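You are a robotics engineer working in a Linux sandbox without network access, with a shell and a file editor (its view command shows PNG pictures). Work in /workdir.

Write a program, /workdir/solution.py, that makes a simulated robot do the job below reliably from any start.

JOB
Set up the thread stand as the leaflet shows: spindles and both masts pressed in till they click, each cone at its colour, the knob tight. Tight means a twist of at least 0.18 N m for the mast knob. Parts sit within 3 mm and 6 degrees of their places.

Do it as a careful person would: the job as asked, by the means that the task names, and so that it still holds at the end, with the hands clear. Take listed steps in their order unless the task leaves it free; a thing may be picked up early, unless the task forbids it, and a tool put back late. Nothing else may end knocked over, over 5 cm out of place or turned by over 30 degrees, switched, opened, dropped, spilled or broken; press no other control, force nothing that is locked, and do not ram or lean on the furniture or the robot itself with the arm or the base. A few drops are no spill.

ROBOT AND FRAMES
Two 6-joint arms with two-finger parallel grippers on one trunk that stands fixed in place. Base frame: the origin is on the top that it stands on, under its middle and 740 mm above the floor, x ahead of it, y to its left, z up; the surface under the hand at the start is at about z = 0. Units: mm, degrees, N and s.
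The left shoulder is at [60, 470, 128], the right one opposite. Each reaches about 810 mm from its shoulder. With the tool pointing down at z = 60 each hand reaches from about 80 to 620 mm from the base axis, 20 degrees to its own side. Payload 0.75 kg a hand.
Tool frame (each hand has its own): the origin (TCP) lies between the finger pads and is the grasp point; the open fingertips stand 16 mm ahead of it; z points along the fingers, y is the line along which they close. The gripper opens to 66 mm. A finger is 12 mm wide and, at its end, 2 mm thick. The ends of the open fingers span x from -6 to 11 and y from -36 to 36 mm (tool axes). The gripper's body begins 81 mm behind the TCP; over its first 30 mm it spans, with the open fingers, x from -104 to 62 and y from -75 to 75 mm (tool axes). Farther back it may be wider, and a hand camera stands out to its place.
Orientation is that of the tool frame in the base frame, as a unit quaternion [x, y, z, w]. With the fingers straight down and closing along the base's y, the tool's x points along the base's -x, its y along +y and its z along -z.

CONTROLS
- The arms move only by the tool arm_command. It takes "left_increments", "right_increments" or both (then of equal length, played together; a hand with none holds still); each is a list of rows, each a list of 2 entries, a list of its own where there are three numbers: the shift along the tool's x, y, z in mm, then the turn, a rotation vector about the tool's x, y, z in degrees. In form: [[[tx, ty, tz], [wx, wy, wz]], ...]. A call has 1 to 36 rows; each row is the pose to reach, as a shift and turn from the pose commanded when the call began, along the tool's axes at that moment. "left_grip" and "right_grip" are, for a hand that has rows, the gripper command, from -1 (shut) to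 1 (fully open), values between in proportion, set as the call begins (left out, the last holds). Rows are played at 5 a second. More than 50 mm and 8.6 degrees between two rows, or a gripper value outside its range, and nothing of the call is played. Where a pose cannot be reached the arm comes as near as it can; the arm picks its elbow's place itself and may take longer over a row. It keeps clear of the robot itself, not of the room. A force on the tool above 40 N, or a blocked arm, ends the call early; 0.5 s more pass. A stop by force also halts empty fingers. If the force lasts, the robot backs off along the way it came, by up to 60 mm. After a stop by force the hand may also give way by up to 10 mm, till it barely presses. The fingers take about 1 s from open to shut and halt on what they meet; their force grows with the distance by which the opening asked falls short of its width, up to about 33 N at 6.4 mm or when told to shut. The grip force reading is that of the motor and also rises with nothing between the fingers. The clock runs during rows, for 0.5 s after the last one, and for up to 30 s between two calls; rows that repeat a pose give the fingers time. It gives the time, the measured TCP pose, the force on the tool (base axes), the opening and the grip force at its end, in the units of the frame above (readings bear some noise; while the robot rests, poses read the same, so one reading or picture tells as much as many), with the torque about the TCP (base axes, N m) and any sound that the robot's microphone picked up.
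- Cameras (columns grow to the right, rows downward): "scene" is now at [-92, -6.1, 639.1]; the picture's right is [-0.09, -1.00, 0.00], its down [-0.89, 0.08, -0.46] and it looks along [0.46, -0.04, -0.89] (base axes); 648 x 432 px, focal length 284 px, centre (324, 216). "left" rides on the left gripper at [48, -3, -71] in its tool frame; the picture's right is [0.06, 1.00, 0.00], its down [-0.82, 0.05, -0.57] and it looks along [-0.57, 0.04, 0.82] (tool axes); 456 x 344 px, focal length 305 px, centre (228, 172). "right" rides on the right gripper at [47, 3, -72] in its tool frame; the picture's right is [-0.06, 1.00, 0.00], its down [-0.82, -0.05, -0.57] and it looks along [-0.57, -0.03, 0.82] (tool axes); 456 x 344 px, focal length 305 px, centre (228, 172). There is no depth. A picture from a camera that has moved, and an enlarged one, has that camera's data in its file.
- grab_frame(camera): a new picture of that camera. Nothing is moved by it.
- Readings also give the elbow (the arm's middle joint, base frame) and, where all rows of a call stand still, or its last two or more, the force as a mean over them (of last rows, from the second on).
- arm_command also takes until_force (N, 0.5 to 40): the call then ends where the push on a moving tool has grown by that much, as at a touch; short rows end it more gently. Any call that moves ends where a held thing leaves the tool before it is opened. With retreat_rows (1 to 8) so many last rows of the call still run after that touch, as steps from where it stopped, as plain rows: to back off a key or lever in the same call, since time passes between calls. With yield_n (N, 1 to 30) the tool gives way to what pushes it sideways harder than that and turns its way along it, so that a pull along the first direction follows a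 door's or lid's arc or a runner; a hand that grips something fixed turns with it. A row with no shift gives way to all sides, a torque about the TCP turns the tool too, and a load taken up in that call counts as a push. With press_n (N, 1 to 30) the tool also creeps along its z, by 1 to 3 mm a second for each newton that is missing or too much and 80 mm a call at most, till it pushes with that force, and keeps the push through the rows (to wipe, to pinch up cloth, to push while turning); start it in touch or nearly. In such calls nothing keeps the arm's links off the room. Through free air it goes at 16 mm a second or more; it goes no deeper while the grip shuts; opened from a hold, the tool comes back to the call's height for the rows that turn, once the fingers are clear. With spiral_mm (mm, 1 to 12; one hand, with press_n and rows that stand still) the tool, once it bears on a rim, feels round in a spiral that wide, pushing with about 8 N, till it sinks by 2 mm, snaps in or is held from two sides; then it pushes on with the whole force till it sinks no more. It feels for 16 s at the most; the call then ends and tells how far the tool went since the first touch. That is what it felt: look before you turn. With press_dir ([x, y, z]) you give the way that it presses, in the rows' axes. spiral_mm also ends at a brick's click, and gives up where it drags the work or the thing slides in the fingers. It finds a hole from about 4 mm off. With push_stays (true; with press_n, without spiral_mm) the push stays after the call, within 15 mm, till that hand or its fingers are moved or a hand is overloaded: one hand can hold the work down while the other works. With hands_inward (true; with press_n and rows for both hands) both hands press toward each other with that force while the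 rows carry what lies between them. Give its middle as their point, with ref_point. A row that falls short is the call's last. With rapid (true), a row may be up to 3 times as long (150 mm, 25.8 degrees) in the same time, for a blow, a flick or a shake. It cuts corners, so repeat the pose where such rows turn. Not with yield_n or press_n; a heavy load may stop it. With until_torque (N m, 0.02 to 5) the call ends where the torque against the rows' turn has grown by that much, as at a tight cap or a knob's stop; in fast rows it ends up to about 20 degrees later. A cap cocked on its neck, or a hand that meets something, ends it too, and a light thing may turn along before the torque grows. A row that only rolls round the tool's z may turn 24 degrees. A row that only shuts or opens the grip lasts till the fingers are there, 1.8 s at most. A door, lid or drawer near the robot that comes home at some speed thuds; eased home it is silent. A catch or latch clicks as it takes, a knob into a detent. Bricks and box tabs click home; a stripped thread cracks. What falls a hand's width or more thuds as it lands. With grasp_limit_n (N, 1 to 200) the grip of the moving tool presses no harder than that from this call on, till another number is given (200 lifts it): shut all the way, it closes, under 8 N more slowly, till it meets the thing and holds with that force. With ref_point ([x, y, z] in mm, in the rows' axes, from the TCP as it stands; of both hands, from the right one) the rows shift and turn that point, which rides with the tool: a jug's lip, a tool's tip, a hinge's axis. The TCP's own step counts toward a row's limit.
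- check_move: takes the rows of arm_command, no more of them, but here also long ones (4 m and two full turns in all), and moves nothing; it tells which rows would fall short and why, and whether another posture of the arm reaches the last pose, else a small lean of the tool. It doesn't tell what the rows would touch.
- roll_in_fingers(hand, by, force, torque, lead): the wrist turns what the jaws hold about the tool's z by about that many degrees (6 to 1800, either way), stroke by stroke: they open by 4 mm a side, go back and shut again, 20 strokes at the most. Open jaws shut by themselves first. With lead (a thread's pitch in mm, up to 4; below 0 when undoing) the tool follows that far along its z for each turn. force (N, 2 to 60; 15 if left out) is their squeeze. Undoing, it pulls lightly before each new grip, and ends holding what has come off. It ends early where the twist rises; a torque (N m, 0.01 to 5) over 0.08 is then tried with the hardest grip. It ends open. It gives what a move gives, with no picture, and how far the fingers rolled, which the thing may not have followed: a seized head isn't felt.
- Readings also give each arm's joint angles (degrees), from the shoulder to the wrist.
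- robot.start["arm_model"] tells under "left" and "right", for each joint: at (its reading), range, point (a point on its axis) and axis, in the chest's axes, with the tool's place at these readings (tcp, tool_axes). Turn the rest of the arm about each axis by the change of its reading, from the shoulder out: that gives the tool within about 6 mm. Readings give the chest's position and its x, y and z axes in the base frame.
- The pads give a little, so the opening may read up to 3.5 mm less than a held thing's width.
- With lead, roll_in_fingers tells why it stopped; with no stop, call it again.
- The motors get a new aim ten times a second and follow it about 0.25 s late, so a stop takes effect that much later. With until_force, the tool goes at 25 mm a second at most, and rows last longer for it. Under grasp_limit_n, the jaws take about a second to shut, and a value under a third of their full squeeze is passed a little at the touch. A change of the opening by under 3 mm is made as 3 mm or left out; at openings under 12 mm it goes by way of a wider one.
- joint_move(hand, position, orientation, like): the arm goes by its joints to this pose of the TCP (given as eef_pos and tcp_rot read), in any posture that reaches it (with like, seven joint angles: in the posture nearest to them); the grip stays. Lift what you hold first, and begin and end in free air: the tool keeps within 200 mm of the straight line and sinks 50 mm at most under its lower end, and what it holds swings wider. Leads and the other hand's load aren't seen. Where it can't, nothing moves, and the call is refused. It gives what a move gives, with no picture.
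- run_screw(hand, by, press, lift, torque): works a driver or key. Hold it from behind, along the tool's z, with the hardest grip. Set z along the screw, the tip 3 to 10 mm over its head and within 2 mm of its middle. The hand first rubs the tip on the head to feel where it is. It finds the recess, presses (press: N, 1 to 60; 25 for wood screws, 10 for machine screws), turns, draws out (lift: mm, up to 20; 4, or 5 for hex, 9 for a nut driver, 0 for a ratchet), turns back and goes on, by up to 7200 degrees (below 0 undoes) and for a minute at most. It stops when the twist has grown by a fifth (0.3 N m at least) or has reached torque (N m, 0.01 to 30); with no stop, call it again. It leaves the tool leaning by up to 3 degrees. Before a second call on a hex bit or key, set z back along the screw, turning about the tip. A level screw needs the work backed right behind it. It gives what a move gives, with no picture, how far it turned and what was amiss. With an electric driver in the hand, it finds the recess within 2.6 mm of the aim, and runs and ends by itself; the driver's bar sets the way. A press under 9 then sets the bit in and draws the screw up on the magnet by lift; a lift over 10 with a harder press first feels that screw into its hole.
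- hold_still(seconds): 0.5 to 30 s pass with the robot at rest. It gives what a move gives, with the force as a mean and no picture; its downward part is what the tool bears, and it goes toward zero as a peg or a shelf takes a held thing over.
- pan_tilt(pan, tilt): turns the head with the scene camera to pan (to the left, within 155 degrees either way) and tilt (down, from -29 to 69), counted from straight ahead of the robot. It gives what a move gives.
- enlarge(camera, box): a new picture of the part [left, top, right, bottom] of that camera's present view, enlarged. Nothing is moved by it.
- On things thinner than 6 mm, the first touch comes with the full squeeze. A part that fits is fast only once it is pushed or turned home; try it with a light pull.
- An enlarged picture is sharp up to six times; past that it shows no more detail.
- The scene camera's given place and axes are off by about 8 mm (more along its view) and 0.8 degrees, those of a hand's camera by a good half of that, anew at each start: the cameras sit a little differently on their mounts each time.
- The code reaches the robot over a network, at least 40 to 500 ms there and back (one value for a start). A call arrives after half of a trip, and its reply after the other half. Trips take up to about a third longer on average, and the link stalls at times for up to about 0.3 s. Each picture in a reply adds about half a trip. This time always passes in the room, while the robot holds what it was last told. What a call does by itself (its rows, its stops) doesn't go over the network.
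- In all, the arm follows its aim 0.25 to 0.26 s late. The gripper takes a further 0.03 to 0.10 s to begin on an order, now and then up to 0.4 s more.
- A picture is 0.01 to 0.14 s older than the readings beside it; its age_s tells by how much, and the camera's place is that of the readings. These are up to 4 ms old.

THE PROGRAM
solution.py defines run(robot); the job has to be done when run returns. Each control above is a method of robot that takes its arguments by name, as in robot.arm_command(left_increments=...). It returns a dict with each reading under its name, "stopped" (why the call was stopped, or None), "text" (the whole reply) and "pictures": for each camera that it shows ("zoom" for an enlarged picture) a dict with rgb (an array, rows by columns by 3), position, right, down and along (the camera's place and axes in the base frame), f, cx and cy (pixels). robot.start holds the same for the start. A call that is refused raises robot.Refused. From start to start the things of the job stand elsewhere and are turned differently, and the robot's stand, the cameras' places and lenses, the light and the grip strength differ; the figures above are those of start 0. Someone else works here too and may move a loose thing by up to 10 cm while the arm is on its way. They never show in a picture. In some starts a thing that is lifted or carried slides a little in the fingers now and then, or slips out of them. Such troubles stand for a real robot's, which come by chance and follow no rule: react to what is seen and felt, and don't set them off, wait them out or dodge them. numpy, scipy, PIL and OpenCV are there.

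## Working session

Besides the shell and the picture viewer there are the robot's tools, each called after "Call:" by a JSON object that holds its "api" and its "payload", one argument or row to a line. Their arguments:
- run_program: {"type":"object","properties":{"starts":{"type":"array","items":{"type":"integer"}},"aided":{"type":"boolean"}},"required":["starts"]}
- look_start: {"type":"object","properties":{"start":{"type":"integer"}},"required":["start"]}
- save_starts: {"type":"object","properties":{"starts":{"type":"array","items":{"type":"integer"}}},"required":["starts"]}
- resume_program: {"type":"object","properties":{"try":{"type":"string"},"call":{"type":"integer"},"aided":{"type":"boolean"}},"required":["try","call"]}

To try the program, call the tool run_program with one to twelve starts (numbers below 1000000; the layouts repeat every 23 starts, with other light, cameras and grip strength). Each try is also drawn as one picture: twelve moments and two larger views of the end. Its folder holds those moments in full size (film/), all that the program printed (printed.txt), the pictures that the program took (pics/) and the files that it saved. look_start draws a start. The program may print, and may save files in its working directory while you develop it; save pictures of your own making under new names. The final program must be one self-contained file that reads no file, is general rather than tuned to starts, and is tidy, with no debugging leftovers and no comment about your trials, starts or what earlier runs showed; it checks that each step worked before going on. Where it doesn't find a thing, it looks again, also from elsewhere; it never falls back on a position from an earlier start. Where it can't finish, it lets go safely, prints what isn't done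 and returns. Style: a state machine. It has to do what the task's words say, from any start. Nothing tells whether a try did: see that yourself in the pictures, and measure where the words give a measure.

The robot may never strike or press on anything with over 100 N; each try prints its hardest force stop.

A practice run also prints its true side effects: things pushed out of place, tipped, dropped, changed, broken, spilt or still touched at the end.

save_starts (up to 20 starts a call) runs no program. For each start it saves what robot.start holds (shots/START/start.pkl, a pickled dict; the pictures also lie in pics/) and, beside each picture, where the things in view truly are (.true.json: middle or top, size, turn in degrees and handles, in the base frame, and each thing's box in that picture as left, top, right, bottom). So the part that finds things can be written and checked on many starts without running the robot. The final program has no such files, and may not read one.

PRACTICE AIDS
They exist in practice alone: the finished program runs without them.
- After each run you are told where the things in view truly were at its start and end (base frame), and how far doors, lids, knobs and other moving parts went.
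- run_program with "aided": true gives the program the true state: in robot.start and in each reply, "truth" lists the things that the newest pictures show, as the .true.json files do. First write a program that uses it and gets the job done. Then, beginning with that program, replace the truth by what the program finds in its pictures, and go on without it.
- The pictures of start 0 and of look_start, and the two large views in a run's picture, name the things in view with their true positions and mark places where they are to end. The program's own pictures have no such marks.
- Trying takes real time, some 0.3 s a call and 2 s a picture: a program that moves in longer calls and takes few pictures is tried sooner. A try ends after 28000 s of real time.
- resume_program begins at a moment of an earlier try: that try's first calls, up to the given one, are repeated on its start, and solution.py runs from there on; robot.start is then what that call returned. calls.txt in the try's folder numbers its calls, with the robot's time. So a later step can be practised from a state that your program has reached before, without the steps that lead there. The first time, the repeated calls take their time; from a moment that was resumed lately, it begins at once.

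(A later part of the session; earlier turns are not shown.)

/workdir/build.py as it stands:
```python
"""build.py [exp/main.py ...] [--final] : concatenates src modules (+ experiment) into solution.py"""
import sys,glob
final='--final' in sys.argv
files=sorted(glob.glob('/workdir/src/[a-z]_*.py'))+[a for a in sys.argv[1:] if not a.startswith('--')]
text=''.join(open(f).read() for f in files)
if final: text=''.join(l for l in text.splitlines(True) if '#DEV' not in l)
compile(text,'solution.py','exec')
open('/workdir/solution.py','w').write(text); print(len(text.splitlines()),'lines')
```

Call:
{"api": "run_program", "payload": {
  "starts": [127,128,129,130,131,132,133,134,135,136,137,139]
}}

```text
start 127: the program ran to its end; ended at 1185 s after 618 calls; force stops 0; side effects: none; picture: runs/045_start127/film.png
truly, at the start (base frame, mm): thread stand base middle [323.0, -30.0, 20.0], turned -85.0 degrees; cone holder middle [51.0, -118.0, 16.0], turned 96.0 degrees; overlock cone middle [339.0, 237.0, 48.0], turned -58.0 degrees; cone holder middle [549.0, -245.0, 16.0], turned 82.0 degrees; overlock cone middle [141.0, 203.0, 48.0], turned -110.0 degrees; cone holder middle [129.0, -298.0, 16.0], turned -129.0 degrees; overlock cone middle [237.0, 293.0, 48.0], turned 43.0 degrees; cone holder middle [215.0, -332.0, 16.0], turned -87.0 degrees; overlock cone middle [134.0, 305.0, 48.0], turned 160.0 degrees; thread guide bar middle [161.0, -36.0, 7.0], turned 79.0 degrees; spindle middle [336.0, -276.0, 59.0], turned -83.0 degrees; spindle middle [341.0, -313.0, 59.0], turned -83.0 degrees; spindle middle [345.0, -351.0, 59.0], turned -83.0 degrees; spindle middle [350.0, -389.0, 59.0], turned -83.0 degrees; lower mast middle [354.0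, -429.0, 83.0], turned -83.0 degrees; mast extension middle [272.0, -312.0, 58.0], turned -94.0 degrees
truly, at the end (base frame, mm): thread stand base middle [251.0, -69.0, 20.0], turned -100.0 degrees; overlock cone middle [281.0, 74.0, 75.0], turned -84.0 degrees; cone holder middle [228.0, -213.0, 39.0], turned 117.0 degrees; overlock cone middle [266.0, -10.0, 75.0], turned -59.0 degrees; overlock cone middle [244.0, -130.0, 75.0], turned 93.0 degrees; overlock cone middle [229.0, -214.0, 75.0], turned 60.0 degrees; thread guide bar middle [254.0, -70.0, 248.0], turned 79.0 degrees; spindle middle [281.0, 73.0, 56.0], turned -112.0 degrees; lower mast middle [255.0, -70.0, 90.0], turned -10.0 degrees; mast extension middle [255.0, -70.0, 209.0], turned -101.0 degrees; mast knob middle [255.0, -70.0, 264.0], turned 0.0 degrees; spindle block middle [344.0, -354.0, 13.0], turned -83.0 degrees; leaflet middle [544.0, 190.0, 133.0], turned -101.0 degrees
pick: the left hand found no clear way
press: the mast extension did not click
The thread stand is set up.

start 128: the program ran to its end; ended at 1309 s after 560 calls; force stops 0; side effects: none; picture: runs/045_start128/film.png
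truly, at the start (base frame, mm): thread stand base middle [361.0, 32.0, 20.0], turned -95.0 degrees; cone holder middle [174.0, -303.0, 16.0], turned 44.0 degrees; overlock cone middle [450.0, 278.0, 48.0], turned -105.0 degrees; cone holder middle [619.0, -217.0, 16.0], turned -16.0 degrees; overlock cone middle [175.0, 300.0, 48.0], turned 107.0 degrees; cone holder middle [586.0, -99.0, 16.0], turned 124.0 degrees; overlock cone middle [416.0, 400.0, 48.0], turned 158.0 degrees; cone holder middle [483.0, -117.0, 16.0], turned 62.0 degrees; overlock cone middle [226.0, 466.0, 48.0], turned 131.0 degrees; thread guide bar middle [209.0, 13.0, 7.0], turned 74.0 degrees; spindle middle [406.0, -204.0, 59.0], turned -92.0 degrees; spindle middle [405.0, -242.0, 59.0], turned -92.0 degrees; spindle middle [403.0, -280.0, 59.0], turned -92.0 degrees; spindle middle [402.0, -318.0, 59.0], turned -92.0 degrees; lower mast middle [400.0, -358.0, 83.0], turned -92.0 degrees; mast extension middle [222.0, -232.0, 58.0], turned -85.0 degrees
truly, at the end (base frame, mm): thread stand base middle [179.0, -61.0, 20.0], turned -135.0 degrees; overlock cone middle [284.0, 40.0, 75.0], turned -149.0 degrees; overlock cone middle [225.0, -20.0, 75.0], turned 137.0 degrees; overlock cone middle [140.0, -107.0, 75.0], turned 84.0 degrees; overlock cone middle [81.0, -167.0, 75.0], turned -168.0 degrees; thread guide bar middle [182.0, -64.0, 248.0], turned 45.0 degrees; spindle middle [283.0, 39.0, 56.0], turned -134.0 degrees; lower mast middle [181.0, -64.0, 90.0], turned -45.0 degrees; mast extension middle [181.0, -64.0, 209.0], turned -45.0 degrees; mast knob middle [181.0, -64.0, 264.0], turned 58.0 degrees; spindle block middle [401.0, -283.0, 13.0], turned -92.0 degrees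; leaflet middle [636.0, 272.0, 133.0], turned -85.0 degrees
pick: the cone holder is not where it was
The thread stand is set up.

start 129: the program ran to its end; ended at 1194 s after 597 calls; force stops 0; side effects: none; picture: runs/045_start129/film.png
truly, at the start (base frame, mm): thread stand base middle [434.0, -5.0, 20.0], turned 174.0 degrees; cone holder middle [84.0, -329.0, 16.0], turned -56.0 degrees; overlock cone middle [292.0, 140.0, 48.0], turned -24.0 degrees; cone holder middle [238.0, -264.0, 16.0], turned -150.0 degrees; overlock cone middle [280.0, 265.0, 48.0], turned 12.0 degrees; cone holder middle [48.0, -178.0, 16.0], turned 87.0 degrees; overlock cone middle [307.0, 393.0, 48.0], turned -91.0 degrees; cone holder middle [269.0, -145.0, 16.0], turned 114.0 degrees; overlock cone middle [114.0, 342.0, 48.0], turned -97.0 degrees; thread guide bar middle [188.0, -14.0, 7.0], turned -91.0 degrees; spindle middle [351.0, -187.0, 59.0], turned -62.0 degrees; spindle middle [368.0, -221.0, 59.0], turned -62.0 degrees; spindle middle [386.0, -254.0, 59.0], turned -62.0 degrees; spindle middle [403.0, -288.0, 59.0], turned -62.0 degrees; lower mast middle [422.0, -324.0, 83.0], turned -62.0 degrees; mast extension middle [331.0, -420.0, 58.0], turned -78.0 degrees
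truly, at the end (base frame, mm): thread stand base middle [270.0, -75.0, 20.0], turned -167.0 degrees; overlock cone middle [414.0, -46.0, 75.0], turned -83.0 degrees; overlock cone middle [331.0, -66.0, 75.0], turned 40.0 degrees; overlock cone middle [213.0, -91.0, 75.0], turned -94.0 degrees; cone holder middle [330.0, -66.0, 39.0], turned 140.0 degrees; overlock cone middle [128.0, -109.0, 75.0], turned 5.0 degrees; thread guide bar middle [271.0, -78.0, 248.0], turned -168.0 degrees; lower mast middle [271.0, -78.0, 90.0], turned 13.0 degrees; mast extension middle [271.0, -78.0, 209.0], turned 12.0 degrees; mast knob middle [271.0, -78.0, 264.0], turned 3.0 degrees; leaflet middle [491.0, 300.0, 133.0], turned -85.0 degrees; spindle block middle [386.0, -257.0, 13.0], turned -62.0 degrees
place: the right arm was stopped: stopped in row 3 (right hand): the held thing left the tool; the commanded pose is now the measured one
place: the right arm was stopped: stopped in row 9 (right hand): the held thing left the tool; the commanded pose is now the measured one
place: the right arm was stopped: stopped in row 16 (right hand): the held thing left the tool; the commanded pose is now the measured one
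The thread stand is set up.

start 130: the program ran to its end; ended at 1241 s after 596 calls; force stops 0; side effects: none; picture: runs/045_start130/film.png
truly, at the start (base frame, mm): thread stand base middle [350.0, 52.0, 20.0], turned -90.0 degrees; cone holder middle [560.0, -91.0, 16.0], turned -152.0 degrees; overlock cone middle [347.0, 336.0, 48.0], turned -83.0 degrees; cone holder middle [331.0, -212.0, 16.0], turned 44.0 degrees; overlock cone middle [191.0, 249.0, 48.0], turned -32.0 degrees; cone holder middle [22.0, -218.0, 16.0], turned 47.0 degrees; overlock cone middle [257.0, 348.0, 48.0], turned -163.0 degrees; cone holder middle [315.0, -481.0, 16.0], turned -147.0 degrees; overlock cone middle [238.0, 511.0, 48.0], turned 124.0 degrees; thread guide bar middle [149.0, 34.0, 7.0], turned -66.0 degrees; spindle middle [410.0, -197.0, 59.0], turned -88.0 degrees; spindle middle [412.0, -235.0, 59.0], turned -88.0 degrees; spindle middle [413.0, -273.0, 59.0], turned -88.0 degrees; spindle middle [415.0, -311.0, 59.0], turned -88.0 degrees; lower mast middle [416.0, -351.0, 83.0], turned -88.0 degrees; mast extension middle [359.0, -339.0, 58.0], turned -57.0 degrees
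truly, at the end (base frame, mm): thread stand base middle [183.0, -41.0, 20.0], turned -126.0 degrees; overlock cone middle [272.0, 76.0, 75.0], turned -119.0 degrees; overlock cone middle [220.0, 6.0, 75.0], turned -37.0 degrees; cone holder middle [221.0, 5.0, 39.0], turned 23.0 degrees; overlock cone middle [151.0, -91.0, 75.0], turned -139.0 degrees; overlock cone middle [100.0, -162.0, 75.0], turned -78.0 degrees; thread guide bar middle [186.0, -43.0, 248.0], turned 54.0 degrees; spindle middle [271.0, 75.0, 56.0], turned -111.0 degrees; lower mast middle [186.0, -43.0, 90.0], turned -36.0 degrees; mast extension middle [186.0, -43.0, 209.0], turned -36.0 degrees; mast knob middle [186.0, -43.0, 264.0], turned -89.0 degrees; spindle block middle [413.0, -275.0, 13.0], turned -88.0 degrees; leaflet middle [620.0, 221.0, 133.0], turned -103.0 degrees
haul: the right arm was stopped: stopped in row 4 (right hand): the held thing left the tool; the commanded pose is now the measured one
press: the mast extension did not click
The thread stand is set up.

start 131: the program ran to its end; ended at 1088 s after 579 calls; force stops 0; side effects: none; picture: runs/045_start131/film.png
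truly, at the start (base frame, mm): thread stand base middle [329.0, 25.0, 20.0], turned -99.0 degrees; cone holder middle [123.0, -28.0, 16.0], turned 155.0 degrees; overlock cone middle [309.0, 311.0, 48.0], turned 180.0 degrees; cone holder middle [524.0, -375.0, 16.0], turned 86.0 degrees; overlock cone middle [102.0, 177.0, 48.0], turned 177.0 degrees; cone holder middle [111.0, 76.0, 16.0], turned 150.0 degrees; overlock cone middle [402.0, 341.0, 48.0], turned 86.0 degrees; cone holder middle [462.0, -228.0, 16.0], turned -84.0 degrees; overlock cone middle [134.0, 278.0, 48.0], turned -164.0 degrees; thread guide bar middle [223.0, 19.0, 7.0], turned -91.0 degrees; spindle middle [350.0, -225.0, 59.0], turned -94.0 degrees; spindle middle [348.0, -263.0, 59.0], turned -94.0 degrees; spindle middle [345.0, -301.0, 59.0], turned -94.0 degrees; spindle middle [343.0, -338.0, 59.0], turned -94.0 degrees; lower mast middle [340.0, -378.0, 83.0], turned -94.0 degrees; mast extension middle [274.0, -252.0, 58.0], turned -58.0 degrees
truly, at the end (base frame, mm): thread stand base middle [226.0, -74.0, 20.0], turned -120.0 degrees; overlock cone middle [302.0, 50.0, 75.0], turned 150.0 degrees; overlock cone middle [260.0, -25.0, 75.0], turned -168.0 degrees; cone holder middle [259.0, -24.0, 39.0], turned 129.0 degrees; overlock cone middle [201.0, -129.0, 75.0], turned 71.0 degrees; overlock cone middle [159.0, -201.0, 75.0], turned -89.0 degrees; thread guide bar middle [230.0, -75.0, 248.0], turned 60.0 degrees; spindle middle [302.0, 50.0, 56.0], turned -120.0 degrees; lower mast middle [229.0, -76.0, 90.0], turned -30.0 degrees; mast extension middle [229.0, -76.0, 209.0], turned -30.0 degrees; mast knob middle [229.0, -76.0, 264.0], turned -117.0 degrees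; spindle block middle [341.0, -306.0, 13.0], turned -93.0 degrees; leaflet middle [596.0, 257.0, 133.0], turned -97.0 degrees
place: the right arm was stopped: stopped in row 5 (right hand): the held thing left the tool; the commanded pose is now the measured one
place: the right arm was stopped: stopped in row 10 (right hand): the held thing left the tool; the commanded pose is now the measured one
The thread stand is set up.

start 132: the program ran to its end; ended at 1287 s after 618 calls; force stops 0; side effects: none; picture: runs/045_start132/film.png
truly, at the start (base frame, mm): thread stand base middle [340.0, 28.0, 20.0], turned -88.0 degrees; cone holder middle [84.0, -248.0, 16.0], turned 55.0 degrees; overlock cone middle [404.0, 321.0, 48.0], turned -75.0 degrees; cone holder middle [475.0, -333.0, 16.0], turned -117.0 degrees; overlock cone middle [194.0, 303.0, 48.0], turned 71.0 degrees; cone holder middle [486.0, -10.0, 16.0], turned -83.0 degrees; overlock cone middle [299.0, 293.0, 48.0], turned -79.0 degrees; cone holder middle [219.0, -406.0, 16.0], turned -21.0 degrees; overlock cone middle [386.0, 447.0, 48.0], turned -71.0 degrees; thread guide bar middle [141.0, 89.0, 7.0], turned -74.0 degrees; spindle middle [387.0, -202.0, 59.0], turned -92.0 degrees; spindle middle [386.0, -240.0, 59.0], turned -92.0 degrees; spindle middle [385.0, -278.0, 59.0], turned -92.0 degrees; spindle middle [384.0, -316.0, 59.0], turned -92.0 degrees; lower mast middle [383.0, -356.0, 83.0], turned -92.0 degrees; mast extension middle [343.0, -409.0, 58.0], turned -99.0 degrees
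truly, at the end (base frame, mm): thread stand base middle [269.0, -124.0, 20.0], turned -91.0 degrees; cone holder middle [276.0, 21.0, 39.0], turned 39.0 degrees; overlock cone middle [276.0, 20.0, 75.0], turned -121.0 degrees; cone holder middle [271.0, -269.0, 39.0], turned -133.0 degrees; overlock cone middle [274.0, -65.0, 75.0], turned 145.0 degrees; overlock cone middle [273.0, -183.0, 75.0], turned -50.0 degrees; cone holder middle [272.0, -184.0, 39.0], turned -111.0 degrees; overlock cone middle [273.0, -269.0, 75.0], turned 137.0 degrees; thread guide bar middle [273.0, -124.0, 248.0], turned -91.0 degrees; spindle middle [275.0, 21.0, 56.0], turned -16.0 degrees; lower mast middle [273.0, -124.0, 90.0], turned -91.0 degrees; mast extension middle [273.0, -124.0, 209.0], turned -91.0 degrees; mast knob middle [273.0, -124.0, 264.0], turned 24.0 degrees; spindle block middle [384.0, -281.0, 13.0], turned -92.0 degrees; leaflet middle [613.0, 378.0, 133.0], turned -100.0 degrees
The thread stand is set up.

start 133: the program ran to its end; ended at 1318 s after 636 calls; force stops 0; side effects: none; picture: runs/045_start133/film.png
truly, at the start (base frame, mm): thread stand base middle [527.0, 12.0, 20.0], turned 177.0 degrees; cone holder middle [529.0, -198.0, 16.0], turned -85.0 degrees; overlock cone middle [440.0, 313.0, 48.0], turned -169.0 degrees; cone holder middle [164.0, -302.0, 16.0], turned 126.0 degrees; overlock cone middle [293.0, 301.0, 48.0], turned -55.0 degrees; cone holder middle [524.0, -402.0, 16.0], turned 131.0 degrees; overlock cone middle [406.0, 417.0, 48.0], turned 50.0 degrees; cone holder middle [321.0, -410.0, 16.0], turned -106.0 degrees; overlock cone middle [287.0, 481.0, 48.0], turned 96.0 degrees; thread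 guide bar middle [320.0, -136.0, 7.0], turned -178.0 degrees; spindle middle [390.0, -229.0, 59.0], turned -85.0 degrees; spindle middle [393.0, -266.0, 59.0], turned -85.0 degrees; spindle middle [397.0, -304.0, 59.0], turned -85.0 degrees; spindle middle [400.0, -342.0, 59.0], turned -85.0 degrees; lower mast middle [404.0, -382.0, 83.0], turned -85.0 degrees; mast extension middle [326.0, -337.0, 58.0], turned -63.0 degrees
truly, at the end (base frame, mm): thread stand base middle [184.0, -62.0, 20.0], turned -141.0 degrees; cone holder middle [233.0, -28.0, 39.0], turned -47.0 degrees; overlock cone middle [299.0, 25.0, 75.0], turned 155.0 degrees; overlock cone middle [233.0, -29.0, 75.0], turned -92.0 degrees; overlock cone middle [139.0, -104.0, 75.0], turned -17.0 degrees; overlock cone middle [72.0, -158.0, 75.0], turned -123.0 degrees; thread guide bar middle [186.0, -65.0, 248.0], turned -141.0 degrees; lower mast middle [186.0, -65.0, 90.0], turned -51.0 degrees; mast extension middle [186.0, -65.0, 209.0], turned -51.0 degrees; mast knob middle [186.0, -65.0, 264.0], turned 56.0 degrees; spindle block middle [395.0, -307.0, 13.0], turned -84.0 degrees; leaflet middle [617.0, 349.0, 133.0], turned -85.0 degrees
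place: the left arm was stopped: stopped in row 7 (left hand): the held thing left the tool; the commanded pose is now the measured one
place: the left arm was stopped: stopped in row 6 (left hand): the held thing left the tool; the commanded pose is now the measured one
The thread stand is set up.

start 134: the program ran to its end; ended at 1221 s after 592 calls; force stops 0; side effects: none; picture: runs/045_start134/film.png
truly, at the start (base frame, mm): thread stand base middle [523.0, 18.0, 20.0], turned 5.0 degrees; cone holder middle [143.0, -228.0, 16.0], turned -28.0 degrees; overlock cone middle [350.0, 232.0, 48.0], turned -101.0 degrees; cone holder middle [532.0, -106.0, 16.0], turned 24.0 degrees; overlock cone middle [240.0, 254.0, 48.0], turned -72.0 degrees; cone holder middle [350.0, -147.0, 16.0], turned 155.0 degrees; overlock cone middle [374.0, 398.0, 48.0], turned 20.0 degrees; cone holder middle [354.0, -362.0, 16.0], turned 91.0 degrees; overlock cone middle [202.0, 466.0, 48.0], turned -111.0 degrees; thread guide bar middle [181.0, 55.0, 7.0], turned -122.0 degrees; spindle middle [516.0, -189.0, 59.0], turned -79.0 degrees; spindle middle [523.0, -226.0, 59.0], turned -79.0 degrees; spindle middle [531.0, -263.0, 59.0], turned -79.0 degrees; spindle middle [538.0, -300.0, 59.0], turned -79.0 degrees; lower mast middle [546.0, -340.0, 83.0], turned -79.0 degrees; mast extension middle [443.0, -275.0, 58.0], turned -87.0 degrees
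truly, at the end (base frame, mm): thread stand base middle [236.0, -89.0, 20.0], turned 17.0 degrees; overlock cone middle [95.0, -128.0, 75.0], turned -144.0 degrees; overlock cone middle [178.0, -102.0, 75.0], turned -71.0 degrees; overlock cone middle [292.0, -69.0, 75.0], turned -39.0 degrees; cone holder middle [96.0, -127.0, 39.0], turned 152.0 degrees; overlock cone middle [375.0, -45.0, 75.0], turned 40.0 degrees; thread guide bar middle [235.0, -85.0, 249.0], turned 9.0 degrees; lower mast middle [235.0, -85.0, 90.0], turned 17.0 degrees; mast extension middle [235.0, -85.0, 210.0], turned -76.0 degrees; mast knob middle [235.0, -85.0, 265.0], turned -162.0 degrees; leaflet middle [605.0, 381.0, 133.0], turned -72.0 degrees; spindle block middle [529.0, -266.0, 13.0], turned -77.0 degrees
pick: the fingers did not get hold of the cone holder
The thread stand is set up.

start 135: the program ran to its end; ended at 1260 s after 577 calls; force stops 0; side effects: none; picture: runs/045_start135/film.png
truly, at the start (base frame, mm): thread stand base middle [348.0, 42.0, 20.0], turned -87.0 degrees; cone holder middle [125.0, -71.0, 16.0], turned 176.0 degrees; overlock cone middle [326.0, 345.0, 48.0], turned -165.0 degrees; cone holder middle [103.0, -273.0, 16.0], turned 153.0 degrees; overlock cone middle [97.0, 269.0, 48.0], turned -166.0 degrees; cone holder middle [184.0, -159.0, 16.0], turned 77.0 degrees; overlock cone middle [355.0, 450.0, 48.0], turned 91.0 degrees; cone holder middle [512.0, -83.0, 16.0], turned 157.0 degrees; overlock cone middle [259.0, 480.0, 48.0], turned 4.0 degrees; thread guide bar middle [232.0, 60.0, 7.0], turned -89.0 degrees; spindle middle [398.0, -214.0, 59.0], turned -55.0 degrees; spindle middle [419.0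, -245.0, 59.0], turned -55.0 degrees; spindle middle [441.0, -276.0, 59.0], turned -55.0 degrees; spindle middle [463.0, -308.0, 59.0], turned -55.0 degrees; lower mast middle [486.0, -340.0, 83.0], turned -55.0 degrees; mast extension middle [268.0, -294.0, 58.0], turned -87.0 degrees
truly, at the end (base frame, mm): thread stand base middle [241.0, -67.0, 20.0], turned -88.0 degrees; overlock cone middle [240.0, 79.0, 75.0], turned 152.0 degrees; cone holder middle [247.0, -127.0, 39.0], turned 51.0 degrees; overlock cone middle [242.0, -7.0, 75.0], turned -104.0 degrees; overlock cone middle [247.0, -128.0, 75.0], turned -27.0 degrees; overlock cone middle [250.0, -210.0, 75.0], turned -142.0 degrees; thread guide bar middle [244.0, -67.0, 248.0], turned -87.0 degrees; spindle middle [239.0, 78.0, 56.0], turned 46.0 degrees; lower mast middle [245.0, -67.0, 90.0], turned 2.0 degrees; mast extension middle [245.0, -67.0, 209.0], turned -88.0 degrees; mast knob middle [245.0, -67.0, 264.0], turned -156.0 degrees; spindle block middle [439.0, -279.0, 13.0], turned -54.0 degrees; leaflet middle [621.0, 340.0, 133.0], turned -75.0 degrees
The thread stand is set up.

start 136: the program ran to its end; ended at 1137 s after 581 calls; force stops 0; side effects: none; picture: runs/045_start136/film.png
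truly, at the start (base frame, mm): thread stand base middle [337.0, 19.0, 20.0], turned -95.0 degrees; cone holder middle [541.0, -21.0, 16.0], turned 67.0 degrees; overlock cone middle [413.0, 276.0, 48.0], turned 179.0 degrees; cone holder middle [101.0, -99.0, 16.0], turned -73.0 degrees; overlock cone middle [327.0, 301.0, 48.0], turned 72.0 degrees; cone holder middle [463.0, 29.0, 16.0], turned 75.0 degrees; overlock cone middle [403.0, 487.0, 48.0], turned 56.0 degrees; cone holder middle [366.0, -344.0, 16.0], turned -54.0 degrees; overlock cone middle [266.0, 491.0, 48.0], turned 101.0 degrees; thread guide bar middle [227.0, 33.0, 7.0], turned -90.0 degrees; spindle middle [584.0, -137.0, 59.0], turned -122.0 degrees; spindle middle [563.0, -169.0, 59.0], turned -122.0 degrees; spindle middle [543.0, -201.0, 59.0], turned -122.0 degrees; spindle middle [523.0, -234.0, 59.0], turned -122.0 degrees; lower mast middle [502.0, -268.0, 83.0], turned -122.0 degrees; mast extension middle [426.0, -248.0, 58.0], turned -62.0 degrees
truly, at the end (base frame, mm): thread stand base middle [320.0, -117.0, 20.0], turned -87.0 degrees; cone holder middle [331.0, -261.0, 39.0], turned 10.0 degrees; overlock cone middle [315.0, 28.0, 75.0], turned 157.0 degrees; overlock cone middle [322.0, -57.0, 75.0], turned 46.0 degrees; overlock cone middle [327.0, -178.0, 75.0], turned -61.0 degrees; overlock cone middle [330.0, -260.0, 75.0], turned -30.0 degrees; thread guide bar middle [324.0, -116.0, 248.0], turned -87.0 degrees; lower mast middle [324.0, -117.0, 90.0], turned -87.0 degrees; mast extension middle [324.0, -117.0, 209.0], turned -87.0 degrees; mast knob middle [324.0, -117.0, 264.0], turned 22.0 degrees; leaflet middle [629.0, 367.0, 133.0], turned -77.0 degrees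; spindle block middle [541.0, -204.0, 13.0], turned -122.0 degrees
pick: the spindle is not where it was
The thread stand is set up.

start 137: the program ran to its end; ended at 1066 s after 569 calls; force stops 0; side effects: none; picture: runs/045_start137/film.png
truly, at the start (base frame, mm): thread stand base middle [357.0, 36.0, 20.0], turned -96.0 degrees; cone holder middle [481.0, -36.0, 16.0], turned -12.0 degrees; overlock cone middle [433.0, 313.0, 48.0], turned -38.0 degrees; cone holder middle [161.0, -330.0, 16.0], turned -1.0 degrees; overlock cone middle [168.0, 290.0, 48.0], turned 119.0 degrees; cone holder middle [161.0, -179.0, 16.0], turned 166.0 degrees; overlock cone middle [328.0, 300.0, 48.0], turned 93.0 degrees; cone holder middle [504.0, -339.0, 16.0], turned -119.0 degrees; overlock cone middle [187.0, 408.0, 48.0], turned 140.0 degrees; thread guide bar middle [228.0, 73.0, 7.0], turned -100.0 degrees; spindle middle [382.0, -229.0, 59.0], turned -84.0 degrees; spindle middle [386.0, -267.0, 59.0], turned -84.0 degrees; spindle middle [390.0, -305.0, 59.0], turned -84.0 degrees; spindle middle [395.0, -343.0, 59.0], turned -84.0 degrees; lower mast middle [399.0, -382.0, 83.0], turned -84.0 degrees; mast extension middle [248.0, -232.0, 58.0], turned -116.0 degrees
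truly, at the end (base frame, mm): thread stand base middle [279.0, -133.0, 20.0], turned -110.0 degrees; cone holder middle [303.0, -79.0, 39.0], turned -61.0 degrees; overlock cone middle [333.0, 1.0, 75.0], turned -75.0 degrees; overlock cone middle [303.0, -80.0, 75.0], turned -170.0 degrees; overlock cone middle [261.0, -193.0, 75.0], turned -1.0 degrees; cone holder middle [232.0, -270.0, 39.0], turned -93.0 degrees; overlock cone middle [232.0, -270.0, 75.0], turned 62.0 degrees; thread guide bar middle [282.0, -134.0, 248.0], turned -110.0 degrees; spindle middle [232.0, -271.0, 56.0], turned -42.0 degrees; lower mast middle [282.0, -135.0, 90.0], turned -20.0 degrees; mast extension middle [282.0, -135.0, 209.0], turned 160.0 degrees; mast knob middle [282.0, -135.0, 264.0], turned 134.0 degrees; spindle block middle [389.0, -308.0, 13.0], turned -83.0 degrees; leaflet middle [638.0, 233.0, 133.0], turned -79.0 degrees
place: the right arm was stopped: stopped in row 20 (right hand): the held thing left the tool; the commanded pose is now the measured one
pick: the yellow cone is not where it was
The thread stand is set up.

start 139: the program ran to its end; ended at 1052 s after 548 calls; force stops 0; side effects: none; picture: runs/045_start139/film.png
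truly, at the start (base frame, mm): thread stand base middle [430.0, 27.0, 20.0], turned -5.0 degrees; cone holder middle [549.0, -408.0, 16.0], turned 143.0 degrees; overlock cone middle [242.0, 154.0, 48.0], turned 76.0 degrees; cone holder middle [180.0, -302.0, 16.0], turned 70.0 degrees; overlock cone middle [118.0, 193.0, 48.0], turned 169.0 degrees; cone holder middle [323.0, -495.0, 16.0], turned 118.0 degrees; overlock cone middle [389.0, 362.0, 48.0], turned -151.0 degrees; cone holder middle [506.0, -292.0, 16.0], turned 53.0 degrees; overlock cone middle [239.0, 420.0, 48.0], turned 155.0 degrees; thread guide bar middle [293.0, -71.0, 7.0], turned 178.0 degrees; spindle middle [389.0, -192.0, 59.0], turned -89.0 degrees; spindle middle [390.0, -230.0, 59.0], turned -89.0 degrees; spindle middle [390.0, -268.0, 59.0], turned -89.0 degrees; spindle middle [391.0, -306.0, 59.0], turned -89.0 degrees; lower mast middle [392.0, -346.0, 83.0], turned -89.0 degrees; mast extension middle [311.0, -284.0, 58.0], turned -72.0 degrees
truly, at the end (base frame, mm): thread stand base middle [227.0, -83.0, 20.0], turned 22.0 degrees; overlock cone middle [92.0, -136.0, 75.0], turned 54.0 degrees; cone holder middle [360.0, -25.0, 39.0], turned 138.0 degrees; overlock cone middle [170.0, -104.0, 75.0], turned -137.0 degrees; overlock cone middle [283.0, -58.0, 75.0], turned 156.0 degrees; cone holder middle [282.0, -58.0, 39.0], turned 92.0 degrees; overlock cone middle [360.0, -26.0, 75.0], turned -2.0 degrees; thread guide bar middle [226.0, -80.0, 248.0], turned -158.0 degrees; lower mast middle [226.0, -80.0, 90.0], turned -68.0 degrees; mast extension middle [226.0, -80.0, 209.0], turned -67.0 degrees; mast knob middle [226.0, -80.0, 264.0], turned -67.0 degrees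; spindle block middle [390.0, -271.0, 13.0], turned -89.0 degrees; leaflet middle [606.0, 346.0, 133.0], turned -99.0 degrees
The thread stand is set up.
```

```bash
cd /workdir && L=runs/045_start134/log.txt; n=$(grep -n "^pick mast ext" $L | tail -1 | cut -d: -f1); tail -n +$n $L | grep -vE "seen " | cut -c1-170 | head -120
```

```text
pick mast extension [ 437.29 -276.76    0.  ] lean 0 to 0.0 [231.41 -87.05 151.5 ] lean 0 right tilt 10 10 cost 0.1
   #458 extension q=0.83 n=63 d [-1.4 -0.9  0.3 -0.1  0.   2.3] at [ 438.2 -278.1    0.3]
      glide [ 0.95 -2.35  0.07] [-0.   0.1  0.1] z 86.4 [1.6, 0.1, 1.9]
   #460 extension q=0.68 n=49 d [ 0.2 -0.2 -1.2 -0.1 -0.2 -0.1] at [ 438.3 -277.9   -0.9]
      glide [0.05 0.76 0.48] [ 0.2 -0.3 -0.1] z 80.3 [0.4, 0.3, 1.5]
      glide [-0.55 -0.07 -0.34] [ 0.   0.2 -0.1] z 76.4 [-0.3, -1.1, 0.9]
      opening 0 15.0 32.6
      held [-0.55 -1.32  1.63 -0.41 -0.02  0.21]
      glide [ 0.38  0.24 -2.87] [-0.3  0.4 -0.1] z 94.7 [0.5, 0.0, -3.0]
== #464 place t=948
   #466 held_extension q=0.79 n=47 d [ 1.2 -0.9 -0.6 -0.5 -0.3  0. ] at [232.1 -85.5 183.3]
      glide [-0.13  0.5   3.5 ] [ 0.3 -0.3  0.1] z 255.3 [1.8, 4.7, 0.9]
      glide [-0.35  0.22 -1.33] [ 0.1  0.1 -0.1] z 249.3 [2.0, 4.5, 1.6]
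      glide [-0.25  0.23  1.21] [ 0.1  0.1 -0.1] z 240.9 [2.2, 4.3, 1.3]
      glide [-0.12 -0.02 -1.97] [-0.1  0.2 -0.2] z 232.8 [2.1, 4.4, 1.5]
      glide [-0.56 -0.58  2.08] [-0.1  0.2  0. ] z 227.3 [2.8, 3.9, 2.5]
      glide [-0.39  0.41  2.09] [ 0.7 -0.2 -0. ] z 227.3 [2.2, 3.8, 3.4]
      glide [-0.1  -0.36  1.87] [ 0.4 -0.3  0.3] z 227.3 [-1.6, -3.3, 0.3]
      glide [-0.35 -0.04  1.72] [ 0.3 -0.2 -0.2] z 227.3 [-2.2, -2.5, 2.7]
      glide [-0.16  0.48  1.89] [ 0.4 -0.2  0.3] z 227.3 [-1.4, -3.5, 4.9]
      glide [-0.07  0.05  1.93] [ 0.2 -0.2 -0.2] z 227.3 [-2.5, -3.5, 4.9]
      glide [-0.84 -0.61  1.87] [-0.1  0.1  0.1] z 227.3 [-0.2, -0.8, 8.3]
      opening 35.3 35.0 0.0
      glide [ 1.35  0.42 -4.8 ] [-0.6  0.4  0.1] z 295.3 [-3.3, -3.1, -3.2]
   #481 placed_extension q=0.66 n=50 d [-0.   0.3  0.2  0.1 -0.2  0.1] at [231.2 -87.1 151.7]
== #481 choose t=975
== #481 press t=975
press mast extension right
      glide [ 0.24  0.02 -0.94] [ 0.1 -0.2  0.1] z 291.5 [2.4, 5.2, 3.9]
      glide [ 0.2   0.54 -0.01] [ 0.2 -0.3  0.1] z 286.5 [2.8, 5.2, 3.0]
      press 12 [-0.01 -0.15 -1.24] F [1.8, 4.9, 7.1]
      press 18 [ 0.   -2.14 -1.4 ] F [-1.1, -0.9, 5.5]
      #487 arm_command ['heard: snap']
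      press 23 [-1.96 -0.77 -2.85] F [1.3, 1.4, 19.3]
      glide [-0.5  -0.97 -0.57] [ 0.3 -0.2  0.2] z 299.5 [-2.9, -4.6, -3.6]
== #489 choose t=991
== #489 pick t=991
pick guide bar [255.18 104.33   0.  ] lean 0 to 0.0 [231.41 -87.05 241.5 ] lean 0 right tilt -15 -15 cost 2.3
   #491 bar q=0.64 n=60 d [ 0.9 -0.1  1.3  0.  -0.   0. ] at [254.2 104.2   1.3]
      glide [-1.29 -1.06  0.24] [-0.1  0.3 -0.2] z 27.5 [-0.3, -0.6, 1.3]
   #493 bar q=0.72 n=60 d [-3.2 -0.3  3.1  0.  -0.1 -0.1] at [257.3 105.3   4.4]
      glide [0.09 0.34 0.19] [ 0.2 -0.2 -0.1] z 25.8 [-2.5, -8.2, -1.0]
      glide [-0.04  0.68 -1.31] [ 0.   0.1 -0.1] z 22.0 [-2.9, -7.7, 0.0]
      opening 0 23.5 32.9
      held [ 1.08  1.61  0.86  0.27  0.02 -0.03]
      glide [ 0.37 -0.15 -4.9 ] [-0.2 -0.  -0.1] z 41.1 [-0.1, 0.1, -3.7]
== #498 place t=1010
   #500 held_bar q=0.85 n=67 d [ 3.3 -0.2 -6.4  0.   2.9 -0. ] at [228.7 -87.5 274.4]
      glide [-1.34 -1.7   0.07] [ 0.3 -0.3  0.3] z 298.5 [-1.5, -3.5, -4.5]
      glide [ 0.42 -0.43  1.81] [ 0.5 -0.   0.1] z 292.5 [-0.5, 1.1, 0.4]
      glide [ 0.21 -0.13 -1.65] [-0.3 -0.1 -0.3] z 292.5 [-0.8, -4.8, -4.6]
      glide [ 0.48 -0.17 -3.58] [-0.5 -0.1 -0.1] z 283.9 [1.9, 5.0, 2.1]
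      glide [ 0.46  0.49 -2.12] [-0.4 -0.1 -0.4] z 269.5 [2.6, 4.5, 2.1]
      glide [ 0.22 -0.4   2.28] [ 0.  -0.4 -0.1] z 264.0 [0.9, 3.6, 3.8]
      glide [-0.1  -0.85  2.32] [ 0.3 -0.4 -0. ] z 264.0 [1.2, 5.1, 5.4]
      glide [ 0.56 -0.92  2.05] [ 0.4 -0.2 -0.1] z 264.0 [-0.3, -0.6, 6.6]
      opening 43.2 43.4 0.1
      glide [ 0.92 -0.35 -2.78] [-0.3  0.  -0.3] z 290.8 [-1.3, -4.9, -2.6]
   #512 placed_bar q=0.93 n=75 d [ 0.6  0.4  0.9 -0.1  0.3 -0. ] at [231.  -87.6 242.4]
== #512 choose t=1033
== #512 pick t=1033
pick knob [ 103.9  -313.59    0.  ] lean 0 to 0.0 [231.41 -87.05 261.  ] lean 0 right tilt -15 -15 cost 1.5
   #515 knob q=0.82 n=54 d [ 0.3  0.7 -0.3 -0.   0.  -0. ] at [ 103.2 -313.1   -0.3]
      glide [ 0.02  1.59 -0.62] [-0.3 -0.1  0.2] z 28.5 [0.2, -1.2, 1.8]
   #517 knob q=0.74 n=47 d [-0.3 -0.3  0.1 -0.  -0.  -0. ] at [ 103.4 -313.5   -0.2]
      glide [ 0.63 -0.1  -0.61] [-0.  -0.   0.1] z 23.7 [0.7, 0.4, 2.2]
      glide [ 0.41 -0.46  0.5 ] [-0.1 -0.   0.1] z 19.8 [0.5, 0.1, 1.7]
      opening 0 28.6 33.3
      held [ 1.02  0.14 -0.02  0.05 -0.09 -0.36]
      glide [ 0.81 -0.32 -0.54] [ 0.  -0.1 -0.2] z 39.8 [1.0, 0.7, -3.3]
== #521 place t=1052
   #524 held_knob q=0.96 n=45 d [-0.  -0.1  0.1  0.   1.1  0. ] at [230.4 -87.4 279.7]
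   #524 base q=1.00 n=48 d [-1.   1.   0.   0.   0.   0.1] at [230.2 -86.4   0. ]
      glide [-1.6   0.93 -3.08] [-0.2  0.   0.2] z 295.6 [0.0, -0.4, 0.5]
      glide [-0.77  0.42  0.87] [0.  0.3 0. ] z 289.6 [1.6, 4.0, 1.5]
      glide [ 1.63 -0.77  2.  ] [ 0.4 -0.  -0.2] z 286.1 [1.0, 2.8, 1.8]
      glide [ 0.63 -0.73  2.19] [-0.  -0.4  0.1] z 280.6 [3.0, 5.6, 2.8]
      glide [ 0.55 -0.3   1.83] [ 0.1 -0.6  0.1] z 280.6 [0.3, 1.3, 8.9]
      opening 49 48.5 0.0
      glide [-0.14 -1.35  1.75] [-0.2 -0.   0.3] z 307.8 [-0.6, -4.0, -3.0]
   #533 placed_knob q=0.62 n=42 d [-0.6  1.8  0.4 -0.2 -0.1 -0. ] at [231.2 -87.9 261.4]
== #533 choose t=1074
== #533 tighten t=1074
   #535 knob q=0.72 n=47 d [-1.4  1.7  1.5  0.   0.   0. ] at [232.  -87.5 262.5]
      roll -149.2 lag -0.8 [230.03 -85.97 296.96] F [1.1, 5.4, 2.7] M [-0.05, 0.01, 0.03] 45.6
      glide [-1.82  1.26 -2.31] [ 0.1 -0.1  0.2] z 287.5 [2.2, 5.7, 3.4]
      glide [-1.71  0.59 -2.42] [ 0.1 -0.   0.1] z 282.5 [1.6, 5.6, 2.2]
      glide [-1.72  0.39  0.64] [ 0.  -0.   0.1] z 279.5 [1.4, 3.4, 1.6]
      glide [ 1.08 -0.15  0.87] [ 0.3 -0.1 -0.2] z 279.5 [1.9, 3.8, 2.9]
      opening 0 28.6 32.9
      bear [233.17 -87.9  280.09] [1.1, 4.0, 15.5]
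      roll 149.2 lag 0.8 [230.96 -88.5  279.11] F [-0.9, 1.5, 9.3] M [-0.13, 0.29, 0.02] 28.6
      opening 44 44.5 0.0
      roll -149.7 lag -0.3 [231.95 -87.96 278.43] F [0.2, 2.2, 1.6] M [-0.02, 0.02, 0.01] 44.5
      opening 0 28.7 32.7
      roll 149.2 lag 0.8 [230.64 -87.94 278.3 ] F [1.1, 4.3, 0.7] M [0.2, 0.0, 0.01] 28.7
      opening 44 43.7 0.0
      roll -149.5 lag -0.5 [231.13 -89.57 276.68] F [-0.7, -0.9, -1.0] M [0.08, 0.03, 0.0] 43.7
      glide [-0.37 -1.05 -0.95] [ 0.  -0.   0.2] z 279.5 [-1.0, -4.8, -1.4]
      opening 0 28.7 33.5
      roll 149.7 lag 0.3 [232.25 -86.39 277.66] F [0.6, -0.9, 0.3] M [-0.07, 0.02, 0.02] 28.7
      opening 44 43.9 0.2
      roll -149.2 lag -0.8 [232.51 -86.46 277.4 ] F [1.5, 1.8, 1.1] M [-0.05, 0.04, -0.02] 43.9
      glide [ 0.54  1.28 -1.98] [-0.1  0.  -0.1] z 279.5 [2.1, 4.6, 3.4]
      opening 0 28.7 32.3
      roll 149.3 lag 0.7 [231.04 -87.64 278.37] F [0.2, 1.5, 0.4] M [0.16, 0.0, 0.08] 28.7
      opening 44 43.9 0.0
      roll -149.2 lag -0.8 [231.76 -88.05 279.93] F [0.6, 3.8, 1.9] M [-0.05, 0.04, 0.01] 43.9
      opening 0 28.9 32.5
      roll 149.8 lag 0.2 [231.76 -87.19 279.66] F [1.8, 1.0, 0.0] M [0.01, -0.1, 0.01] 28.7
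      opening 44 43.9 0.0
      roll -149.1 lag -0.9 [231.91 -87.57 281.17] F [1.1, 3.9, 2.1] M [-0.06, 0.03, -0.03] 43.9
      opening 0 28.9 32.9
      roll 149.4 lag 0.6 [230.89 -87.77 281.07] F [2.1, 3.6, 2.2] M [-0.09, 0.06, 0.06] 28.9
      opening 44 43.9 0.1
      roll -149.5 lag -0.5 [231.47 -87.9  283.33] F [-1.0, 0.3, -0.5] M [0.05, -0.06, 0.04] 43.9
      glide [-0.13  0.87 -3.  ] [-0.5  0.2  0.1] z 279.5 [-2.3, -3.7, -1.4]
      glide [-0.31  0.06  1.03] [ 0.1 -0.1 -0.1] z 279.5 [1.8, 3.5, 2.4]
      opening 0 29.1 33.0
      roll 149.3 lag 0.7 [231.32 -88.42 281.58] F [0.1, 2.0, 0.2] M [0.11, 0.07, 0.01] 29.1
```

View /workdir/runs/045_start134/film.png

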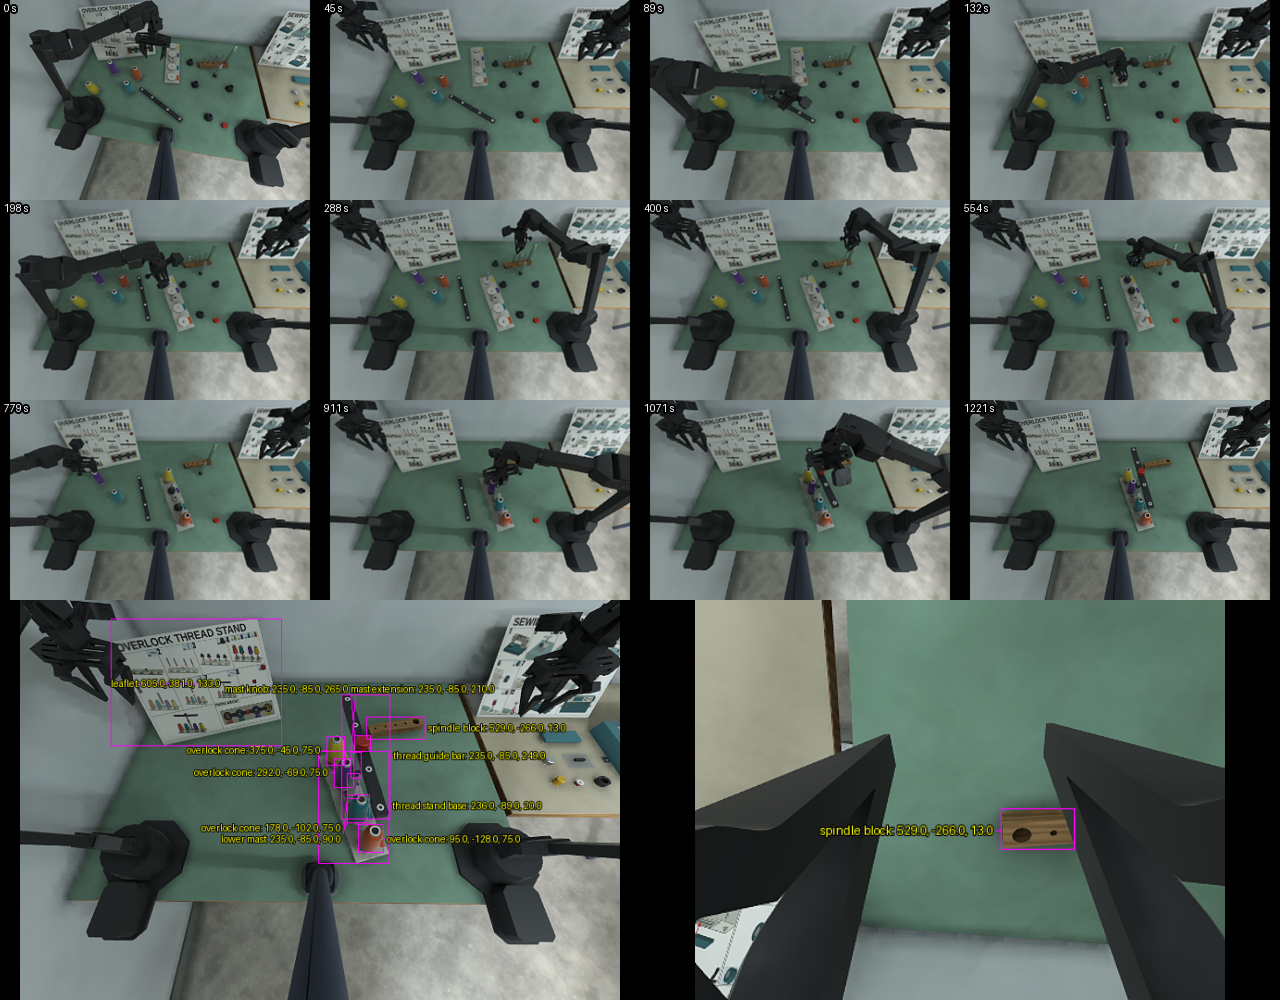

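```bash
cd /workdir && L=runs/045_start134/log.txt; tail -n 24 $L | cut -c1-190; echo; for r in runs/04[35]_*; do echo $r $(grep -A20 "torque grew" $r/log.txt | grep " roll" | sed -E 's/.*roll ([-0-9.]+) lag ([-0-9.]+) .*M \[[-0-9.]+, [-0-9.]+, ([-0-9.]+)\].*/\1:\3/' | tr '\n' ' '); done; ls runs/045_start134 runs/045_start134/film
```

```text
      glide [-0.31  0.06  1.03] [ 0.1 -0.1 -0.1] z 279.5 [1.8, 3.5, 2.4]
      opening 0 29.1 33.0
      roll 149.3 lag 0.7 [231.32 -88.42 281.58] F [0.1, 2.0, 0.2] M [0.11, 0.07, 0.01] 29.1
      opening 44 44.0 0.0
      roll -149.4 lag -0.6 [232.45 -89.14 282.6 ] F [0.4, 1.1, -0.4] M [0.04, 0.0, 0.02] 44.0
      glide [ 0.71 -1.69  3.01] [ 0.3 -0.2 -0.1] z 279.5 [-2.0, -2.6, -1.9]
      glide [ 1.42  0.11 -1.09] [-0.3  0.1 -0.1] z 279.5 [-2.7, -4.9, -3.5]
      opening 0 28.7 33.0
      #578 arm_command ['stopped in row 9 (right hand): the torque grew by the amount asked; the commanded pose is now the measured one']
      roll -72.5 lag 0.0 [233.07 -87.74 278.44] F [-0.1, -1.3, -0.2] M [0.2, -0.04, -0.23] 28.6
      roll -72.5 lag 1.0 [233.14 -87.85 278.45] F [0.5, 0.4, 3.1] M [0.1, 0.06, -0.11] 28.6
      roll -72.0 lag 1.5 [233.22 -87.93 278.45] F [0.3, -0.4, -0.4] M [0.04, -0.02, -0.01] 28.6
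      roll -70.9 lag 1.4 [233.09 -87.85 278.43] F [0.7, 0.5, 0.0] M [0.09, -0.03, 0.01] 28.6
      roll -69.9 lag 1.4 [233.   -87.81 278.46] F [-0.3, -0.8, 0.2] M [-0.01, 0.02, 0.02] 28.6
      roll -68.8 lag 1.3 [233.02 -87.82 278.46] F [-0.9, -1.1, -0.8] M [0.01, -0.03, 0.01] 28.6
      roll -67.8 lag 1.3 [233.01 -87.81 278.46] F [-0.2, -0.8, -0.1] M [0.01, 0.02, -0.01] 28.6
      roll -67.0 lag 1.5 [233.01 -87.91 278.44] F [-0.4, -1.8, 0.1] M [0.03, 0.02, 0.0] 28.6
      roll -66.3 lag 1.8 [233.   -87.91 278.44] F [-0.9, -2.7, 0.2] M [0.06, 0.03, 0.04] 28.6
      roll -65.7 lag 2.2 [232.99 -87.98 278.45] F [-0.1, -1.4, -0.4] M [0.15, -0.03, 0.22] 28.6
      roll -65.1 lag 2.6 [233.01 -87.91 278.45] F [1.5, 0.6, 9.0] M [-0.2, 0.07, 0.32] 28.6
      opening 44 43.5 0.1
      glide [-0.67 -2.54  1.55] [-0.2  0.   0.7] z 300.5 [-2.6, -5.2, -3.4]
== #591 choose t=1214
== #591 finish t=1214

runs/043_start115 -54.5:-0.32 -55.1:-0.09 -54.9:0.08 -54.7:0.34
runs/043_start116 -63.1:-0.26 -63.6:-0.06 -63.5:0.17 -63.2:0.33
runs/043_start117 -79.7:-0.32 -79.9:-0.11 -79.8:0.11 -79.7:0.15 -79.1:0.37
runs/043_start118 -51.8:-0.32 -52.2:-0.02 -52.1:0.08 -51.9:0.29
runs/043_start119 -90.1:-0.32 -90.3:-0.1 -90.2:0.08 -90.1:0.35
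runs/043_start120 -77.5:-0.23 -77.9:-0.03 -77.8:0.2 -77.4:0.29
runs/043_start121 -16.9:-0.38 -17.1:-0.2 -17.0:-0.02 -16.9:0.26 -16.5:0.38
runs/043_start122 -19.8:-0.26 -20.2:-0.1 -20.1:0.07 -19.8:0.26 -18.9:0.33
runs/043_start123 -62.1:-0.25 -62.7:-0.04 -62.6:0.21 -62.0:0.33
runs/043_start124 -63.9:-0.2 -64.2:-0.03 -64.0:0.2 -63.4:0.26 -62.4:0.28
runs/043_start125 -83.4:-0.32 -83.6:-0.12 -83.5:0.08 -83.4:0.33
runs/043_start126 -76.5:-0.28 -76.7:-0.13 -76.6:0.04 -76.4:0.28
runs/045_start127 -64.1:-0.37 -64.6:-0.13 -64.5:0.09 -64.3:0.27 -64.1:0.45
runs/045_start128 -61.3:-0.3 -61.8:-0.02 -61.6:0.18 -61.3:0.28
runs/045_start129 -66.9:-0.25 -67.1:-0.14 -67.0:0.07 -66.8:0.32
runs/045_start130 -59.0:-0.27 -59.4:-0.09 -59.3:0.19 -59.0:0.3
runs/045_start131 -73.1:-0.35 -73.3:-0.21 -73.3:-0.02 -73.1:0.19 -72.7:0.43
runs/045_start132 -69.2:-0.36 -69.5:-0.14 -69.4:0.08 -69.2:0.38
runs/045_start133 -61.9:-0.24 -62.3:-0.1 -62.2:0.1 -61.8:0.24 -61.1:0.27 -59.9:0.32
runs/045_start134 -72.5:-0.23 -72.5:-0.11 -72.0:-0.01 -70.9:0.01 -69.9:0.02 -68.8:0.01 -67.8:-0.01 -67.0:0.0 -66.3:0.04 -65.7:0.22 -65.1:0.32
runs/045_start135 -85.7:-0.28 -86.0:-0.05 -85.8:0.2 -85.6:0.3
runs/045_start136 -72.7:-0.21 -72.9:0.01 -72.8:0.19 -72.3:0.26 -71.4:0.28
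runs/045_start137 -91.2:-0.38 -91.6:-0.24 -91.5:-0.05 -91.4:0.19 -91.2:0.32
runs/045_start139 -61.4:-0.23 -61.7:-0.14 -61.5:0.09 -61.0:0.24 -59.9:0.28
runs/045_start134:
calls.txt
dbg
film
film.png
log.txt
pics
printed.txt
solution.py
st
trace.pkl

runs/045_start134/film:
00_0s.png
01_45s.png
02_89s.png
03_132s.png
04_198s.png
05_288s.png
06_400s.png
07_554s.png
08_779s.png
09_911s.png
10_1071s.png
11_1221s.png
```

```bash
cd /workdir && cat > exp/probe.py <<'E'


def run(robot):
    r = robot.grab_frame(camera="scene")
    for t in r.get("truth", []):
        if any(k in t["name"] for k in ("bar", "ext", "knob", "mast", "base")): print(t["name"], t.get("centre"), t.get("yaw"), t.get("tilt"))
E
python3 build.py exp/probe.py; sed -n '533,592p' runs/045_start134/calls.txt | cut -c1-110 | awk 'NR%6==1 || NR>42'
```

```text
2602 lines
533 1074.7 s grab_frame
539 1088.7 s arm_command
545 1102.3 s arm_command
551 1120.3 s arm_command
557 1136.4 s arm_command
563 1157.1 s arm_command
569 1175.5 s arm_command
575 1190.8 s arm_command
576 1192.0 s arm_command
577 1193.8 s arm_command
578 1196.2 s arm_command
579 1197.4 s arm_command
580 1198.6 s arm_command
581 1199.8 s arm_command
582 1201.1 s arm_command
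583 1202.2 s arm_command
584 1203.4 s arm_command
585 1204.6 s arm_command
586 1205.8 s arm_command
587 1206.9 s arm_command
588 1208.1 s arm_command
589 1209.8 s arm_command
590 1211.6 s arm_command
591 1213.5 s arm_command
592 1220.4 s arm_command
```

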